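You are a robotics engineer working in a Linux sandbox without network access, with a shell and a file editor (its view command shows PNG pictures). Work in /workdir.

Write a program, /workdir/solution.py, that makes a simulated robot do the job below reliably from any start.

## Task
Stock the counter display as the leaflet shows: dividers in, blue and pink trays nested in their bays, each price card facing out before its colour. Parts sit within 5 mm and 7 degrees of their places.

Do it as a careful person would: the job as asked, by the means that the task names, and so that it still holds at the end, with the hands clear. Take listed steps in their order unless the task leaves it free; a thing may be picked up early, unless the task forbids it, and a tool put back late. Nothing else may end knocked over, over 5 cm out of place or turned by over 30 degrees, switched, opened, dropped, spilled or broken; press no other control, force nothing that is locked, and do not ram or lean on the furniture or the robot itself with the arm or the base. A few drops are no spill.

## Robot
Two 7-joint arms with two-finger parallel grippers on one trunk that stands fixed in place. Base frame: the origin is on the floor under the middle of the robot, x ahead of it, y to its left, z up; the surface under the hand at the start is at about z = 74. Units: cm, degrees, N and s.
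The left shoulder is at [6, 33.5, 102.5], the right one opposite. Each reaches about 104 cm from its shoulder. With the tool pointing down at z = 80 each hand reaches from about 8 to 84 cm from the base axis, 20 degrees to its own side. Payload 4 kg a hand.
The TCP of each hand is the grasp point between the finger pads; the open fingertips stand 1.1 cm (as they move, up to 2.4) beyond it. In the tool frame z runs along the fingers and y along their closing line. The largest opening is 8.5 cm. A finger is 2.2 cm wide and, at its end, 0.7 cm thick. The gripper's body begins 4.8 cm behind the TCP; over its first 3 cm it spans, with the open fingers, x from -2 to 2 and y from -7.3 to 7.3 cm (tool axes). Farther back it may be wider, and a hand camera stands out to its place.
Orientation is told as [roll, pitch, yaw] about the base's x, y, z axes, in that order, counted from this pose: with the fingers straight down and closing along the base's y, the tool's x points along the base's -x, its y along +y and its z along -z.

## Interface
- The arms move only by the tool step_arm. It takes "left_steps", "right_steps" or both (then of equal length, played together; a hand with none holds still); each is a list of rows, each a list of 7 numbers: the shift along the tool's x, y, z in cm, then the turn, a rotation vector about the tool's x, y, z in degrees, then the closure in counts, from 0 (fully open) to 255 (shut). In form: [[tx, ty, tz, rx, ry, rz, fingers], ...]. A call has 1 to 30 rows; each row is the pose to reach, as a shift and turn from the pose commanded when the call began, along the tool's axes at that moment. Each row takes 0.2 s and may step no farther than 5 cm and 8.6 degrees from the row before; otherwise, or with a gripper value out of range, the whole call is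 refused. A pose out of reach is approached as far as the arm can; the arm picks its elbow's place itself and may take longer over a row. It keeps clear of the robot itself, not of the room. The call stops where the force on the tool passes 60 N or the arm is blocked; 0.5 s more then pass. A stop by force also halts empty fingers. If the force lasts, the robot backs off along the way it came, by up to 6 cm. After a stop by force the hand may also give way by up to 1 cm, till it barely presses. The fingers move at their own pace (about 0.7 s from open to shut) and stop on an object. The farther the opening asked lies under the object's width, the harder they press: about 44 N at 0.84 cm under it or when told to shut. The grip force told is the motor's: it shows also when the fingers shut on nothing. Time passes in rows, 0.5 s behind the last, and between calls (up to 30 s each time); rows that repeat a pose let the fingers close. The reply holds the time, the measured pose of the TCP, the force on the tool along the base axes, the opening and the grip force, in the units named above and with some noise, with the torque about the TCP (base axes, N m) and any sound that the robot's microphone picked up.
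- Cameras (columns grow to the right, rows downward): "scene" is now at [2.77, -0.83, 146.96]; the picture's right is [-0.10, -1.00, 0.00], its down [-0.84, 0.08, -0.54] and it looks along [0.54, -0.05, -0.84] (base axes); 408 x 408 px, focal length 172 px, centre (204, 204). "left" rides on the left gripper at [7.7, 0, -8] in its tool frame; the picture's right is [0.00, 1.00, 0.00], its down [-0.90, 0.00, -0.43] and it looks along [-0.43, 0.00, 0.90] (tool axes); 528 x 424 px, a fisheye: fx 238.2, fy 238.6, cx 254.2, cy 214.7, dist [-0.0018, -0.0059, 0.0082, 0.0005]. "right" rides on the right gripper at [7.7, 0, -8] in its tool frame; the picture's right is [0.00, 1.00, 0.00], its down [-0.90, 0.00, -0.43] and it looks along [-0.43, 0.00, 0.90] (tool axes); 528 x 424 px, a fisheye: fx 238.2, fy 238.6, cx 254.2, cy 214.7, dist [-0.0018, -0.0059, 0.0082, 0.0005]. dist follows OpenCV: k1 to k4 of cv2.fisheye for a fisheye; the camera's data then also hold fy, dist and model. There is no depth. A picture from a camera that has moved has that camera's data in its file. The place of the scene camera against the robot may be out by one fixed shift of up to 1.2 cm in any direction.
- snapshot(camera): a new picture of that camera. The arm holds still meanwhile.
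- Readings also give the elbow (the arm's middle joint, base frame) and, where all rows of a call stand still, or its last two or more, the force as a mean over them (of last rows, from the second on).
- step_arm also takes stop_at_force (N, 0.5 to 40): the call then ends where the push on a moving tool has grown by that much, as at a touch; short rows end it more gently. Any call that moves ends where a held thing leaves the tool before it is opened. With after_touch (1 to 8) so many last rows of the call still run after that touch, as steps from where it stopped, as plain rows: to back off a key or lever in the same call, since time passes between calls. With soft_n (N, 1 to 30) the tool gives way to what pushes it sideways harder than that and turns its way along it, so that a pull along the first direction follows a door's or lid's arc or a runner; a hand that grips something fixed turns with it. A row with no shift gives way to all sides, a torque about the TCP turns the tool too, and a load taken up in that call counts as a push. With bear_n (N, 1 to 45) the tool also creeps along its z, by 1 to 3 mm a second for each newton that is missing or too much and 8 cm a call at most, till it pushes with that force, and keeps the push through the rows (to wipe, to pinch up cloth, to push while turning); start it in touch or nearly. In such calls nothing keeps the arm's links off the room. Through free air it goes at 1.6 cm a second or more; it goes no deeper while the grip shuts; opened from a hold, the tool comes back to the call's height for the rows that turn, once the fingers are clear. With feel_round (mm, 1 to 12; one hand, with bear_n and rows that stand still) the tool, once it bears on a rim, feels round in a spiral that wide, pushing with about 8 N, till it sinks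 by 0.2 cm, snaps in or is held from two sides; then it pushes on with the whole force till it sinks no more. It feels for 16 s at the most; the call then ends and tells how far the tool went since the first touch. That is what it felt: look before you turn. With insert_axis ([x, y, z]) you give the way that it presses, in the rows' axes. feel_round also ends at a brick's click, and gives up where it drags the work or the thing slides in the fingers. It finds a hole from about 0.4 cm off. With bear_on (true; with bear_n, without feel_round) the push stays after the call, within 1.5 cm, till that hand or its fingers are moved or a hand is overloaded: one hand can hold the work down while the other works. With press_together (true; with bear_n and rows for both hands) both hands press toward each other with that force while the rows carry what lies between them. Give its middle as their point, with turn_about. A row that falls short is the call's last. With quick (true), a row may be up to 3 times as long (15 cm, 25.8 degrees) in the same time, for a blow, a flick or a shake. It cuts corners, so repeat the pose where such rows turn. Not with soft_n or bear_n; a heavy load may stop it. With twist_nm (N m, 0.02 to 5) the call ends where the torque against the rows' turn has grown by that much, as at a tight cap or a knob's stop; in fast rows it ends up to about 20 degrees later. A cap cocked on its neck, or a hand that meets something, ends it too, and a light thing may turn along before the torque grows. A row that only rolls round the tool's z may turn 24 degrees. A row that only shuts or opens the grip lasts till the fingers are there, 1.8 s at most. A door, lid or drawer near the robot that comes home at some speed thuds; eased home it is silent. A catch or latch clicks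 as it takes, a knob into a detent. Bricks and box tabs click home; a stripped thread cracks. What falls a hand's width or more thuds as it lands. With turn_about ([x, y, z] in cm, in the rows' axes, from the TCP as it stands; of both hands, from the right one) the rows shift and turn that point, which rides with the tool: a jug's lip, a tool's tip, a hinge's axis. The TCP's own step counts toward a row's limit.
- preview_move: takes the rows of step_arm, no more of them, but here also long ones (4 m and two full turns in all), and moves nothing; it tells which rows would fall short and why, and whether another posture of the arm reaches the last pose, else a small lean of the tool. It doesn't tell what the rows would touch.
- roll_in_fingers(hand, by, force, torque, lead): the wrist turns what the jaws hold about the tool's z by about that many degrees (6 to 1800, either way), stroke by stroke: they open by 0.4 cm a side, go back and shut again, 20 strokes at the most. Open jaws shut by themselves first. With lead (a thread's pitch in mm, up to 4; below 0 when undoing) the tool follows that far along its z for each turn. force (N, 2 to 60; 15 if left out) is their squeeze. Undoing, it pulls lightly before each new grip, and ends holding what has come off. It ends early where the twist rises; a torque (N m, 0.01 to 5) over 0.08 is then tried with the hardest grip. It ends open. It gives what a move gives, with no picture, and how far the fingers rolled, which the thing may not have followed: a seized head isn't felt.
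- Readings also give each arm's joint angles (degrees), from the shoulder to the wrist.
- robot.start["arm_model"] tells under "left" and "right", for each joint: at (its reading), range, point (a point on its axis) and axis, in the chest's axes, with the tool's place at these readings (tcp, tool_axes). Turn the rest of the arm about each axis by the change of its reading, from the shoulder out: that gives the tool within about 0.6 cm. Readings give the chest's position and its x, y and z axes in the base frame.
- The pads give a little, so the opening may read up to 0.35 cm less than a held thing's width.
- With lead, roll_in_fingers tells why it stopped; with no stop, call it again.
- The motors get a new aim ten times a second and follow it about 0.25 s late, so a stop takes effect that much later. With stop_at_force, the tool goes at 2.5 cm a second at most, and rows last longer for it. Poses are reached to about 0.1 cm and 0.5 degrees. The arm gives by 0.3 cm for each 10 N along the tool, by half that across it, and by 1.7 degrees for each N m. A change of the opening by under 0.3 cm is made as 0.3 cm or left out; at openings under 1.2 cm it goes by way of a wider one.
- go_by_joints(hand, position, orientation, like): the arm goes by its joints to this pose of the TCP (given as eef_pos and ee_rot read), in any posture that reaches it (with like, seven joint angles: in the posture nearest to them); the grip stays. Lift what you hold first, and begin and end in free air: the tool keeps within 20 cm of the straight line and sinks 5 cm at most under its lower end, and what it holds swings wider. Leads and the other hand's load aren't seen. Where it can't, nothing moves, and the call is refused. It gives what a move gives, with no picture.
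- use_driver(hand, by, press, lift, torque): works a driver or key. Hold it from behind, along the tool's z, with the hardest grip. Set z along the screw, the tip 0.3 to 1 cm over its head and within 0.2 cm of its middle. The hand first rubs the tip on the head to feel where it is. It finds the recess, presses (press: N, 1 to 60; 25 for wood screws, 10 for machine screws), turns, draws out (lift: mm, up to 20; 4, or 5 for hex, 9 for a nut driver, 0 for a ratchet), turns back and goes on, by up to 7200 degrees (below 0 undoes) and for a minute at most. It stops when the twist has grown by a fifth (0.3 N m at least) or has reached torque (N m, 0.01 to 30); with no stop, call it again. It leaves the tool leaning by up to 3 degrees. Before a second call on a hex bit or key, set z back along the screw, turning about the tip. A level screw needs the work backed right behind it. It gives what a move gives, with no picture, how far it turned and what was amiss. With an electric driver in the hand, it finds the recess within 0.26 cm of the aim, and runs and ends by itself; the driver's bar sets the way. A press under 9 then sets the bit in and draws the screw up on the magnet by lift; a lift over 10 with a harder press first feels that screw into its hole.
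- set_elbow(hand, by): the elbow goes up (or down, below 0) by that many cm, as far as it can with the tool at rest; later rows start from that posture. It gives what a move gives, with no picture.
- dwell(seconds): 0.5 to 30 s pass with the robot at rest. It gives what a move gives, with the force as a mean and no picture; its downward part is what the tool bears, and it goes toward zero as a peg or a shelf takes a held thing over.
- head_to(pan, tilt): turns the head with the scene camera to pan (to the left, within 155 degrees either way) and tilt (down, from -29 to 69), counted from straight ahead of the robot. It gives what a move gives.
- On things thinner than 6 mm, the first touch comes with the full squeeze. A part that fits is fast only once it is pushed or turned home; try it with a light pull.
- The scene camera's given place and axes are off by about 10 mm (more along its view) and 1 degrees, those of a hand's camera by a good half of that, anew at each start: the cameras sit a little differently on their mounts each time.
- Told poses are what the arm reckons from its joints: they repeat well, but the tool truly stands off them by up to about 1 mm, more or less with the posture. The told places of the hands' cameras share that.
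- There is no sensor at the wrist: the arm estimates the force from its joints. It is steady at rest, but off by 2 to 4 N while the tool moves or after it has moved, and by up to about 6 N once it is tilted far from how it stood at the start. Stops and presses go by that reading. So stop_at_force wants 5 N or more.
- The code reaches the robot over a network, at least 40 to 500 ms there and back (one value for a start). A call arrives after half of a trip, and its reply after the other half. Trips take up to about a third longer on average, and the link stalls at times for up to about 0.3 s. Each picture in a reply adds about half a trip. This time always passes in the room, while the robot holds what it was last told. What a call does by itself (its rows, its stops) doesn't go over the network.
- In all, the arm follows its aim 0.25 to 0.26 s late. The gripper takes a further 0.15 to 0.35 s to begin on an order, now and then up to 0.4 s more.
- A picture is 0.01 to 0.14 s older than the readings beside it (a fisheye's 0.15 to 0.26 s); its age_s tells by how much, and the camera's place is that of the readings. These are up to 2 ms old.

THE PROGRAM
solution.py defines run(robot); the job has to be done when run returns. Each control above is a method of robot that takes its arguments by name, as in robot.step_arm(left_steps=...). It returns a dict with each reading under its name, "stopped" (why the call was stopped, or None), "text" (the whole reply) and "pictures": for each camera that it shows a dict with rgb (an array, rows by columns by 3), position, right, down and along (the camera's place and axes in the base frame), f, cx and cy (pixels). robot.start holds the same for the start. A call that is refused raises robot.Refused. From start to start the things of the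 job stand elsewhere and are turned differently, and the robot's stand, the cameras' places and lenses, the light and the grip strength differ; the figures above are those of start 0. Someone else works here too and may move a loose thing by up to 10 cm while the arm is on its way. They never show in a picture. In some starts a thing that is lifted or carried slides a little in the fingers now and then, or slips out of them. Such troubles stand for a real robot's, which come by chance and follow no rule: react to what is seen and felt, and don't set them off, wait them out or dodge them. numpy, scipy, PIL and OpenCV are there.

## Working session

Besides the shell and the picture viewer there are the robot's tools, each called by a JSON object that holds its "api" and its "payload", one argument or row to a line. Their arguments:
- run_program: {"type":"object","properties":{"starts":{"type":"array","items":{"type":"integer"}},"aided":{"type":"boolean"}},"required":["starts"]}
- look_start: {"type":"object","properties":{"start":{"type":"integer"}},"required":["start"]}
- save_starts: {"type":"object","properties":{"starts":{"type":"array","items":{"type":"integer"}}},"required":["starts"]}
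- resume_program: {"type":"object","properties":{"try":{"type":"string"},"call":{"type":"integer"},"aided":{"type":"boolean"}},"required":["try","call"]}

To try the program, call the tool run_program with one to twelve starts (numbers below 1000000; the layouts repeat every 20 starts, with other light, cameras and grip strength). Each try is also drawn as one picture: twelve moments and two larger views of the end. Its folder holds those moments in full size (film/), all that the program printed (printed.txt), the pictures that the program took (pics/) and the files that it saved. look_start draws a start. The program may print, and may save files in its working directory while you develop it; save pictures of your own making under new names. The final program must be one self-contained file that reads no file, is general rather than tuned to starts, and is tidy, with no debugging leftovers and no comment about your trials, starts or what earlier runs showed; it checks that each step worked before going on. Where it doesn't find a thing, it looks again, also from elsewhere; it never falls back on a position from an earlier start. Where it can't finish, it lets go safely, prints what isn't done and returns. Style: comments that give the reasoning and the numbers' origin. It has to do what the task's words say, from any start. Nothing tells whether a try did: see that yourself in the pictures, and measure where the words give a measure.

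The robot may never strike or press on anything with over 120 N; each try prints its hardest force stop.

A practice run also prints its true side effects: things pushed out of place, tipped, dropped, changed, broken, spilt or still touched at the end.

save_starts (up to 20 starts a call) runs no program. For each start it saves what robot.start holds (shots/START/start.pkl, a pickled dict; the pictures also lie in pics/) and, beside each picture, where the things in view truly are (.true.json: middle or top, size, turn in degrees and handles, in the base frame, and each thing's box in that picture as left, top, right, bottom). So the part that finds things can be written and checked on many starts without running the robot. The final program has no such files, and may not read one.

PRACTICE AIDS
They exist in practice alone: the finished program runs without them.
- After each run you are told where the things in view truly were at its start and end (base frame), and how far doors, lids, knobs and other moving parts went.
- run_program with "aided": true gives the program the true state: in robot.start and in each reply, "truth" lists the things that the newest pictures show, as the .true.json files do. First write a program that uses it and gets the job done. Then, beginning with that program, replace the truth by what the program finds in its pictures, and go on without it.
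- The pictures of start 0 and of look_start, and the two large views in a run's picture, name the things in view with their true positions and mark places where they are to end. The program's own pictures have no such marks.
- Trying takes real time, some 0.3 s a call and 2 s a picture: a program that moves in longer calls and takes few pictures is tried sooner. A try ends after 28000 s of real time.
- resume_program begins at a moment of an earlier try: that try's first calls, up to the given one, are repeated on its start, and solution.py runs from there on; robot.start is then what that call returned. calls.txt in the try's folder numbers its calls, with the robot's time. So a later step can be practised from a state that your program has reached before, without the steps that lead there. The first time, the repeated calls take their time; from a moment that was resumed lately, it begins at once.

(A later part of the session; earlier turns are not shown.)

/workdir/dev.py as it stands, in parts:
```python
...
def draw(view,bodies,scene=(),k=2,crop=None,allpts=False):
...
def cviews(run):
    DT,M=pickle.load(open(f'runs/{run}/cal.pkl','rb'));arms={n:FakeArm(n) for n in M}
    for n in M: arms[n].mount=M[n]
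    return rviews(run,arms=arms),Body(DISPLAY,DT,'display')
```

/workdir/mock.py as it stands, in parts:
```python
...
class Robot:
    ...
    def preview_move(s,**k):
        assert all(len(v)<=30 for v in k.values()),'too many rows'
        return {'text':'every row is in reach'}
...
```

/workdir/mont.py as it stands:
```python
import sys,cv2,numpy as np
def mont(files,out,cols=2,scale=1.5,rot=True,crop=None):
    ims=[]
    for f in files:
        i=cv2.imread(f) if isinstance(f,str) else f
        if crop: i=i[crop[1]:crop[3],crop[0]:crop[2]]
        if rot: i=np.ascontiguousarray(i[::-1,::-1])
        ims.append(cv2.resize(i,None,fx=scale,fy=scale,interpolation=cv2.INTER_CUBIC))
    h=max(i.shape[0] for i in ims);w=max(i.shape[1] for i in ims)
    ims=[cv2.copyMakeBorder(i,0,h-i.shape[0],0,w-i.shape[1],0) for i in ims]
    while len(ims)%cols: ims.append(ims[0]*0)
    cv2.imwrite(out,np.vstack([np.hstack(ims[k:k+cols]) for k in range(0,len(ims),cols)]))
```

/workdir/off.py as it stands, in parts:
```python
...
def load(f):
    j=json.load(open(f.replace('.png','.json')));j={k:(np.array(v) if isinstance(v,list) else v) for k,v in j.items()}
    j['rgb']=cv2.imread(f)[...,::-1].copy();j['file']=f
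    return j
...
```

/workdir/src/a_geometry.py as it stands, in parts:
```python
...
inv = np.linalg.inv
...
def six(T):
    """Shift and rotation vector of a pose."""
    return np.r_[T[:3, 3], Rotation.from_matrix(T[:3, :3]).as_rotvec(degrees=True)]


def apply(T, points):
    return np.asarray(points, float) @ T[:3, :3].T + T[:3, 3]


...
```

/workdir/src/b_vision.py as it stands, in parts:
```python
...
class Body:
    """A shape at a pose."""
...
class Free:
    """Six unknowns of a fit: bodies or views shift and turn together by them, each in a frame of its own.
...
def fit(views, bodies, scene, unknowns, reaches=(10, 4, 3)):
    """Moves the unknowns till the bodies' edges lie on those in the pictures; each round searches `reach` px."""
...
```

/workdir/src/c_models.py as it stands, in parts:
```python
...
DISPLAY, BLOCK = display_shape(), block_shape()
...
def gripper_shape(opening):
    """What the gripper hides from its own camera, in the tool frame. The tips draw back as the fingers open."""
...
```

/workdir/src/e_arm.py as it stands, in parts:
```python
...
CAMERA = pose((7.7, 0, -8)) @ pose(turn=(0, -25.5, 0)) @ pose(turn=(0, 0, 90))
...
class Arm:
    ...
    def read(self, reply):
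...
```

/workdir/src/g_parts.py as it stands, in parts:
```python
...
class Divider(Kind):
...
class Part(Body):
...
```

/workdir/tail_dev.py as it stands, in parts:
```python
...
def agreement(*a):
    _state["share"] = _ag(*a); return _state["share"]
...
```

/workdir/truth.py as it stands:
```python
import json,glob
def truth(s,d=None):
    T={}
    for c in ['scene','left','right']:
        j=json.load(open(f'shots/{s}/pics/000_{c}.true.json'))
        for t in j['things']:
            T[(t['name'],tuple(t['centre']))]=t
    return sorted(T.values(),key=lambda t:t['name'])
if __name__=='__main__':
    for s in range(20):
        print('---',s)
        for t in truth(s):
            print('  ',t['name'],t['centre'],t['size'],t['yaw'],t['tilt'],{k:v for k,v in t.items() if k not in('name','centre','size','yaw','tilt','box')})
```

```bash
cd /workdir && ls runs/012_start2 | head; head -5 runs/012_start2/calls.txt | cut -c1-300; python3 -c "
import pickle,numpy as np
s=pickle.load(open('shots/0/start.pkl','rb'))
m=s['arm_model']
for k,v in m.items():
    print(k)
    if isinstance(v,dict):
        for kk,vv in v.items():
            if isinstance(vv,list) and isinstance(vv[0],dict):
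                for j in vv: print('   ',j)
            else: print('  ',kk,vv)
    else: print(v)
"; grep -h "joint angles" runs/012_start*/log.txt | grep -o -E "(left|right)_joint angles: \[[^]]*\]|(left|right)_elbow: \[[^]]*\]" | head -20
```

```text
cal.pkl
calls.txt
film
film.png
log.txt
pics
printed.txt
solution.py
1 0.2 s preview_move
2 0.4 s preview_move
3 0.5 s preview_move
4 0.7 s preview_move
5 0.9 s preview_move
left
   at [3.24, 14.75, -27.63, 82.74, 6.81, 84.21, 149.17]
   range [[-175.0, 175.0], [-126.0, 126.0], [-175.0, 175.0], [2.0, 145.0], [-175.0, 175.0], [-117.0, 117.0], [-175.0, 175.0]]
   point [[6.0, 33.0, -12.84], [6.03, 33.54, 0.0], [11.41, 33.87, 20.35], [16.44, 33.02, 40.77], [33.94, 21.86, 38.72], [42.98, 16.45, 37.65], [42.96, 16.44, 20.9]]
   axis [[0.0, 0.0, -1.0], [0.0566, 0.9984, 0.0], [0.2541, -0.0144, 0.9671], [0.4978, 0.8592, -0.118], [0.8547, -0.5091, -0.1015], [0.5118, 0.8591, 0.0], [-0.0006, 0.0003, -1.0]]
   slides [False, False, False, False, False, False, False]
   tcp [42.96, 16.45, 6.7]
   tool_axes [[-1.0, -0.0007, 0.0006], [-0.0007, 1.0, 0.0003], [-0.0006, 0.0003, -1.0]]
right
   at [-1.01, 20.18, -40.04, 82.65, 13.01, 81.86, 140.84]
   range [[-175.0, 175.0], [-126.0, 126.0], [-175.0, 175.0], [2.0, 145.0], [-175.0, 175.0], [-117.0, 117.0], [-175.0, 175.0]]
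   point [[6.0, -33.0, -12.84], [5.99, -33.54, 0.0], [13.23, -34.3, 19.75], [20.11, -33.94, 39.64], [35.74, -20.42, 36.82], [43.87, -13.79, 35.32], [43.86, -13.8, 18.57]]
   axis [[0.0, 0.0, 1.0], [0.0177, 0.9998, 0.0], [-0.3449, 0.0061, -0.9386], [-0.5902, 0.7761, 0.2219], [-0.768, -0.6246, 0.1419], [-0.6311, 0.7757, -0.001], [-0.0004, 0.0009, 1.0]]
   slides [False, False, False, False, False, False, False]
   tcp [43.87, -13.81, 4.37]
   tool_axes [[-1.0, 0.0005, -0.0004], [0.0005, 1.0, -0.0009], [0.0004, -0.0009, -1.0]]
left_joint angles: [103.8, 27.9, 138.1, 112.2, 161.7, -89.3, -1.9]
left_elbow: [2.79, 13.1, 139.51]
right_joint angles: [105.9, -48.7, 80.6, 79.0, 49.9, 104.0, 76.4]
right_elbow: [15.59, -62.71, 130.7]
left_joint angles: [26.4, 27.5, 1.9, 103.2, -46.9, 41.5, -85.8]
left_elbow: [23.6, 24.9, 139.79]
right_joint angles: [-175.5, -29.2, -89.8, 89.6, -29.0, 90.1, 146.4]
right_elbow: [26.91, -30.21, 138.88]
left_joint angles: [-8.7, -7.1, 14.0, 106.5, 1.8, 80.2, 82.4]
left_elbow: [0.89, 32.81, 144.3]
right_joint angles: [-89.5, -74.7, -26.2, 116.6, -35.7, 117.4, -175.5]
right_elbow: [5.0, 7.61, 113.31]
```

```bash
cd /workdir && cat > solution.py <<'EOF'
import numpy as np
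def run(robot):
    def pv(angles):
        r = robot.preview_move(left_steps=[[0,0,0,0,0,a,0] for a in angles])
        print(angles, r["text"][:260])
    for s in (1,-1):
        pv([s*a for a in (60,120,170)])
        pv([s*a for a in (60,120,170,-130)])
        pv([s*a for a in (60,120,170,230)])
        pv([s*a for a in (150,170,178,-178,-170)])
        pv([s*a for a in (300,)])
    s = robot.start
    print(s["left_joint angles"])
    for like in ([0,20,0,80,170,-80,-30],[170,-20,170,80,0,80,0],[0,20,0,80,0,80,140]):
        try:
            r = robot.go_by_joints(hand="left", position=[40,35,112], orientation=[0,0,30], like=like)
            print(r["time"], r["left_joint angles"], r["left_eef_pos"], r["left_ee_rot"], r["stopped"])
            print(r["text"][-300:])
        except robot.Refused as e:
            print("refused", e)
EOF
```

```text
(no output)
```

{"api": "run_program", "payload": {
  "starts": [1],
  "aided": true
}}

```text
start 1: the program ran to its end; ended at 30 s after 13 calls; force stops 0; side effects: none; picture: runs/013_start1/film.png
truly, at the start (base frame, cm): shelf divider middle [35.7, 8.4, 76.5], turned 71.0 degrees; shelf divider middle [34.9, -18.3, 76.5], turned -88.0 degrees; shelf divider middle [43.2, -18.8, 76.5], turned 101.0 degrees; snack tray middle [73.6, 13.0, 75.9], turned -83.0 degrees; snack tray middle [38.3, -54.7, 75.9], turned 177.0 degrees; snack tray middle [49.5, 31.2, 75.9], turned 104.0 degrees; snack tray middle [63.9, -34.7, 75.9], turned -92.0 degrees; snack tray middle [50.0, 15.4, 75.9], turned -82.0 degrees; snack tray middle [45.7, -37.5, 75.9], turned -78.0 degrees; snack tray middle [76.6, 30.0, 75.9], turned 60.0 degrees; price card middle [65.2, -48.4, 77.1], turned -68.0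 degrees; price card middle [60.6, -50.2, 77.1], turned -68.0 degrees; counter display middle [57.7, -12.0, 79.0], turned -90.0 degrees; ticket block middle [62.9, -49.3, 75.0], turned -68.0 degrees; leaflet middle [87.8, -16.2, 87.3], turned -88.0 degrees
truly, at the end (base frame, cm): shelf divider middle [35.7, 8.4, 76.5], turned 71.0 degrees; shelf divider middle [34.9, -18.3, 76.5], turned -88.0 degrees; shelf divider middle [43.2, -18.8, 76.5], turned 101.0 degrees; snack tray middle [73.6, 13.0, 75.9], turned -83.0 degrees; snack tray middle [38.3, -54.7, 75.9], turned 177.0 degrees; snack tray middle [49.5, 31.2, 75.9], turned 104.0 degrees; snack tray middle [63.9, -34.7, 75.9], turned -92.0 degrees; snack tray middle [50.0, 15.4, 75.9], turned -82.0 degrees; snack tray middle [45.7, -37.5, 75.9], turned -78.0 degrees; snack tray middle [76.6, 30.0, 75.9], turned 60.0 degrees; price card middle [65.2, -48.4, 77.1], turned -68.0 degrees; price card middle [60.6, -50.2, 77.1], turned -68.0 degrees; counter display middle [57.7, -12.0, 79.0], turned -90.0 degrees; ticket block middle [62.9, -49.3, 75.0], turned -68.0 degrees; leaflet middle [87.8, -16.2, 87.3], turned -88.0 degrees
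[60, 120, 170] left hand would fall short: row 2, 3 (row 2: joint 6, 7 at its end (1 is at the shoulder); short by 0.1 cm and 52.0 degrees; another posture of the arm reaches the last pose)
[60, 120, 170, -130] left hand would fall short: row 2, 3, 4 (row 2: joint 6, 7 at its end (1 is at the shoulder); short by 0.1 cm and 52.0 degrees; another posture of the arm reaches the last pose)
[60, 120, 170, 230] left hand would fall short: row 2, 3, 4 (row 2: joint 6, 7 at its end (1 is at the shoulder); short by 0.1 cm and 52.0 degrees; another posture of the arm reaches the last pose)
[150, 170, 178, -178, -170] left hand would fall short: row 1, 2, 3, 4 (row 1: joint 6, 7 at its end (1 is at the shoulder); short by 0.1 cm and 81.0 degrees; another posture of the arm reaches the last pose)
[300] left hand would fall short: row 1 (row 1: joint 6, 7 at its end (1 is at the shoulder); short by 0.1 cm and 232.0 degrees; another posture of the arm reaches the last pose)
[-60, -120, -170] every row is in reach
[-60, -120, -170, 130] left hand would fall short: row 4 (row 4: joint 6, 7 at its end (1 is at the shoulder); short by 0.2 cm and 61.0 degrees; another posture of the arm reaches the last pose)
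[-60, -120, -170, -230] every row is in reach
[-150, -170, -178, 178, 170] left hand would fall short: row 4, 5 (row 4: joint 6, 7 at its end (1 is at the shoulder); short by 0.1 cm and 110.0 degrees; another posture of the arm reaches the last pose)
[-300] every row is in reach
[-4.0, 28.2, -35.9, 79.0, 16.5, 78.0, 147.9]
14.2 [65.7, 6.7, 78.8, 90.8, 173.4, -87.8, -17.0] [40.01, 35.0, 112.03] [0.0, -0.1, 30.2] None
nt: [-0.19, -0.01, 0.14]
right_opening: 8.51
right_gripper_force: 0.1
right_joint angles: [-20.0, 32.4, -56.1, 87.0, 27.4, 75.2, 141.1]
right_elbow: [26.5, -41.29, 138.3]
chest position: [0.0, -0.0, 102.47]
chest axes: [[1.0, 0.0, 0.0], [0.0, 1.0, 0.0], [0.0, 0.0, 1.0]]
head pan, tilt: [-11.1, 58.9]
refused it found no way there; nothing moved
29.5 [-13.8, 4.0, -11.2, 88.9, 0.9, 87.2, 152.5] [39.98, 35.02, 111.96] [0.1, 0.0, 30.1] None
ment: [0.06, 0.26, 0.25]
right_opening: 8.51
right_gripper_force: 0.1
right_joint angles: [-20.0, 32.4, -56.1, 87.0, 27.4, 75.2, 141.1]
right_elbow: [26.5, -41.29, 138.3]
chest position: [0.0, -0.0, 102.47]
chest axes: [[1.0, 0.0, 0.0], [0.0, 1.0, 0.0], [0.0, 0.0, 1.0]]
head pan, tilt: [-11.1, 58.9]
```

```bash
cd /workdir && awk '$1>=79 && $1<=110' runs/012_start4/log.txt | grep -v preview | cut -c1-230; ls runs/012_start4/pics | head -50 | tr '\n' ' '; cat dev.py
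```

```text
 79   124  choose (divider[ 43.06  -6.49  73.99   0.02   0.04 101.27], right, 0, place[  0.  -12.8   2.2], 4.95)
 82   132    refit divider[ 43.05  -6.54  73.99  -0.     0.02 101.31] 1 share 1.00 true-est [0.05 0.03 0.01] yaw -79.0 tilt 0
 86   140    shift True off [ 0.01 -0.02 -0.01  0.    0.   -0.  ] z 6.99 F [ 0.1 -0.8 -1.2] open 0.29 j [101.3 -16.7  48.4 -98.8]
 93   152    held: slide [-0.06 -0.02  0.12  2.01 -0.05  0.1 ] display [-0.03 -0.    0.02 -0.03] share 0.72 163 true-est [-0.   -0.09  0.04] yaw 0.0 tilt 0
 94   156    shift True off [ 0.01 -0.04  0.01 -0.29 -0.17  0.01] z 4.22 F [ 0.4 -0.7  0.7] open 0.29 j [ 80.4  -0.1  54.9 -19.6]
 96   156    held: slide [-0.01  0.01 -0.07  1.08  0.08 -0.01] display [-0.01 -0.    0.03 -0.06] share 0.73 174 true-est [ 0.01 -0.12  0.02] yaw 0.0 tilt 2
 97   158    shift True off [-0.01  0.04 -0.02  0.13 -0.09 -0.02] z 3.81 F [-0.9 -2.1  0. ] open 0.29 j [ 79.9   0.8  55.2 -20.9]
 98   160      !! stopped in row 5 (right hand): the force on the tool changed by as much as was asked; the  [] 
 98   160    shift False off [-0.08 -0.01  1.24  0.13  0.31 -0.12] z 3.32 F [ 0.5 -0.7  2.5] open 0.29 j [ 80.4   0.8  54.1 -21.2]
 99   161    shift True off [ 0.09  0.01 -0.01  0.13 -0.19 -0.22] z 4.22 F [-0.1 -0.5  0.6] open 0.29 j [ 79.6   0.7  56.  -21. ]
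101   161    held: slide [ 0.03 -0.04 -0.    1.07  0.12 -0.11] display [ 0.01  0.01 -0.   -0.02] share 0.75 177 true-est [-0.03 -0.22 -0.01] yaw 0.0 tilt 3
102   164    shift True off [ 0.02  0.01  0.04 -0.14 -0.08  0.22] z 3.87 F [-0.1 -0.3 -0.7] open 0.29 j [ 79.5   1.3  56.  -21.3]
103   165      !! stopped in row 5 (right hand): the force on the tool changed by as much as was asked; the  [] 
103   165    shift False off [-0.02  0.    1.32 -0.14  0.02  0.32] z 3.40 F [-0.9  0.3  1.5] open 0.29 j [ 79.7   1.3  55.2 -21.4]
104   167    shift True off [ 0.08  0.   -0.01 -0.14 -0.18 -0.28] z 4.22 F [-1.4 -0.7  2. ] open 0.29 j [ 79.3   1.2  56.5 -21.8]
106   167    held: slide [-0.01  0.01 -0.03  0.23  0.22  0.13] display [ 0.   -0.03 -0.   -0.  ] share 0.74 175 true-est [-0.01 -0.15 -0.04] yaw -1.0 tilt 4
107   169    shift True off [ 0.11  0.06 -0.06  0.04 -0.26 -0.09] z 3.77 F [ 1.7 -1.   0.1] open 0.29 j [ 79.    1.3  56.6 -21.6]
108   171      !! stopped in row 4 (right hand): the force on the tool changed by as much as was asked; the  [] 
108   171    shift False off [-0.04 -0.05  1.36 -0.06 -0.06  0.01] z 3.44 F [-0.5 -1.   1.5] open 0.29 j [ 79.1   1.4  56.  -21.7]
108   171  carry_out RAISED Trouble('the divider does not go into its place')
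108   171  free_hand
109   173    shift True off [ 0.05  0.05 -0.01  0.1  -0.2  -0.1 ] z 6.99 F [-0.9 -0.8  0.4] open 0.29 j [ 77.1   1.4  60.9 -21.4]
000_left.json 000_left.png 000_right.json 000_right.png 000_scene.json 000_scene.png 003_left.json 003_left.png 007_left.json 007_left.png 011_left.json 011_left.png 014_left.json 014_left.png 018_right.json 018_right.png 021_right.json 021_right.png 026_right.json 026_right.png 029_right.json 029_right.png 034_left.json 034_left.png 037_left.json 037_left.png 041_left.json 041_left.png 044_left.json 044_left.png 048_left.json 048_left.png 056_right.json 056_right.png 059_right.json 059_right.png 063_right.json 063_right.png 066_right.json 066_right.png 070_right.json 070_right.png 077_right.json 077_right.png 094_right.json 094_right.png 1001_right.json 1001_right.png 1004_right.json 1004_right.png import glob,json,pickle,time
for f in sorted(glob.glob('src/[a-y]_*.py')): exec(compile(open(f).read(),f,'exec'))
import off
from mont import mont
np.set_printoptions(precision=3,suppress=True,linewidth=170)
class FakeArm:
    def __init__(s,name): s.name=name;s.mount=np.eye(4)
def draw(view,bodies,scene=(),k=2,crop=None,allpts=False):
    im=cv2.resize(view.rgb[...,::-1].astype('u1'),None,fx=k,fy=k,interpolation=cv2.INTER_CUBIC)
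    for b in bodies:
        m=Matches(view,b,[*bodies,*scene],3);ok=m.agreeing()
        for p,o in zip(view.project(m.points),ok):
            q=((p+0.5)*k-0.5);cv2.circle(im,(int(q[0]*16),int(q[1]*16)),18,(0,255,0) if o else (0,0,255),-1,cv2.LINE_AA,4)
    if crop is not None:
        c=(view.project(np.array(crop[0],float))*k).astype(int);h=crop[1]
        im=cv2.copyMakeBorder(im,h,h,h,h,0);c=np.clip(c,0,np.array(im.shape[1::-1])-2*h);im=im[c[1]:c[1]+2*h,c[0]:c[0]+2*h]
    return im
from truth import truth
def rviews(run,pat='*_[lr]*.png',skip0=True,arms=None):
    arms=arms or {n:FakeArm(n) for n in('left','right')};V=[]
    for f in sorted(glob.glob(f'runs/{run}/pics/{pat}')):
        if skip0 and '/000_' in f: continue
        v=View(off.load(f),arms['left' if 'left' in f else 'right']);v.file=f
        v.hiding=[Body(gripper_shape(8.5),v.told@inv(CAMERA))];V.append(v)
    return V
def show(C): print('   ',' | '.join('%.2f (%.1f %.1f %.0f)'%(s,T[0,3],T[1,3],heading(T)) for s,T in C))
def cviews(run):
    DT,M=pickle.load(open(f'runs/{run}/cal.pkl','rb'));arms={n:FakeArm(n) for n in M}
    for n in M: arms[n].mount=M[n]
    return rviews(run,arms=arms),Body(DISPLAY,DT,'display')
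```

```bash
cd /workdir && ls runs/012_start4/pics | grep png | sort -n | sed -n 22,40p | tr '\n' ' '; sed -n 86,97p runs/012_start4/calls.txt
```

```text
077_right.png 094_right.png 101_right.png 113_right.png 114_left.png 116_right.png 117_left.png 122_right.png 123_left.png 127_right.png 128_left.png 158_right.png 162_right.png 168_right.png 180_right.png 181_left.png 183_right.png 184_left.png 190_right.png 86 140.0 s step_arm
87 140.3 s preview_move
88 144.0 s step_arm
89 144.2 s preview_move
90 151.0 s step_arm
91 152.3 s step_arm
92 152.6 s snapshot
93 152.9 s snapshot
94 155.6 s step_arm
95 155.8 s snapshot
96 156.1 s snapshot
97 158.0 s step_arm
```

```bash
cd /workdir && cat > t21.py <<'EOF'
exec(open('dev.py').read())
V,D=cviews('012_start4')
g=lambda n:[v for v in V if '/%s_'%n in v.file][0]
ims=[]
for a,b in(('113','114'),('127','128')):
    vs=[g(a),g(b)]
    tool=vs[0].told@inv(CAMERA)
    vs[0].hiding=[Body(gripper_shape(.29),tool)];vs[1].hiding+=vs[0].hiding
    k=Divider();p=Part(k,tool@inv(k.grasps[0].tool))
    for sl in [(0.8, 0.05, 0.8, 1.5, 6, 0.7),(0.8,0.03,0.8,0.15,6,0.2)]:
        p.T=tool@inv(k.grasps[0].tool);d=Body(DISPLAY,D.T)
        for v in vs: v.T=v.told@v.arm.mount
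        U=[Free(sl,[p],[tool]),Free((0.1,0.1,0.05,0.02,0.02,0.15),[d]),Free([0.1]*6,[vs[1]])]
        fit(vs,[p,d],[],U,(14,7,4,3));print([u.value for u in U],[agreement([v],p,[d]) for v in vs],six(inv(d.T)@p.T))
    ims+=[draw(v,[p,d],k=3,crop=(apply(p.T,(0,0,1)),380)) for v in vs]
cv2.imwrite('v/a.png',np.vstack([np.hstack(ims[:2]),np.hstack(ims[2:])]))
EOF
python3 t21.py
```

```text
[array([-0.04 ,  0.017,  0.085,  1.895, -0.243,  0.115]), array([-0.029, -0.   ,  0.017,  0.011, -0.003, -0.031]), array([-0.093, -0.013, -0.002, -0.066, -0.011, -0.074])] [(np.float64(0.22058823529411764), 15), (np.float64(0.9874213836477987), 157)] [ -2.488 -12.686   6.86    0.173  -2.926 179.63 ]
[array([-0.049, -0.019,  0.104,  0.033, -0.211, -0.031]), array([-0.03 , -0.001,  0.016,  0.011, -0.003, -0.029]), array([-0.094, -0.009,  0.005, -0.063, -0.01 , -0.075])] [(np.float64(0.36764705882352944), 25), (np.float64(0.9937106918238994), 158)] [ -2.495 -12.797   6.839   0.128  -0.008 179.791]
[array([-0.003,  0.024,  0.067,  0.439, -0.886,  0.208]), array([-0.037, -0.036,  0.03 ,  0.004, -0.002, -0.064]), array([-0.104,  0.022,  0.037, -0.074, -0.03 , -0.06 ])] [(np.float64(0.7428571428571429), 52), (np.float64(0.7633136094674556), 129)] [ -0.118 -13.106   4.16    1.65    5.541 179.301]
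[array([-0.018,  0.025,  0.062,  0.067, -0.798,  0.118]), array([-0.037, -0.037,  0.031,  0.003, -0.002, -0.068]), array([-0.104,  0.025,  0.042, -0.077, -0.031, -0.054])] [(np.float64(0.7571428571428571), 53), (np.float64(0.7692307692307693), 130)] [ -0.127 -13.135   4.166   1.52    6.125 179.379]
```

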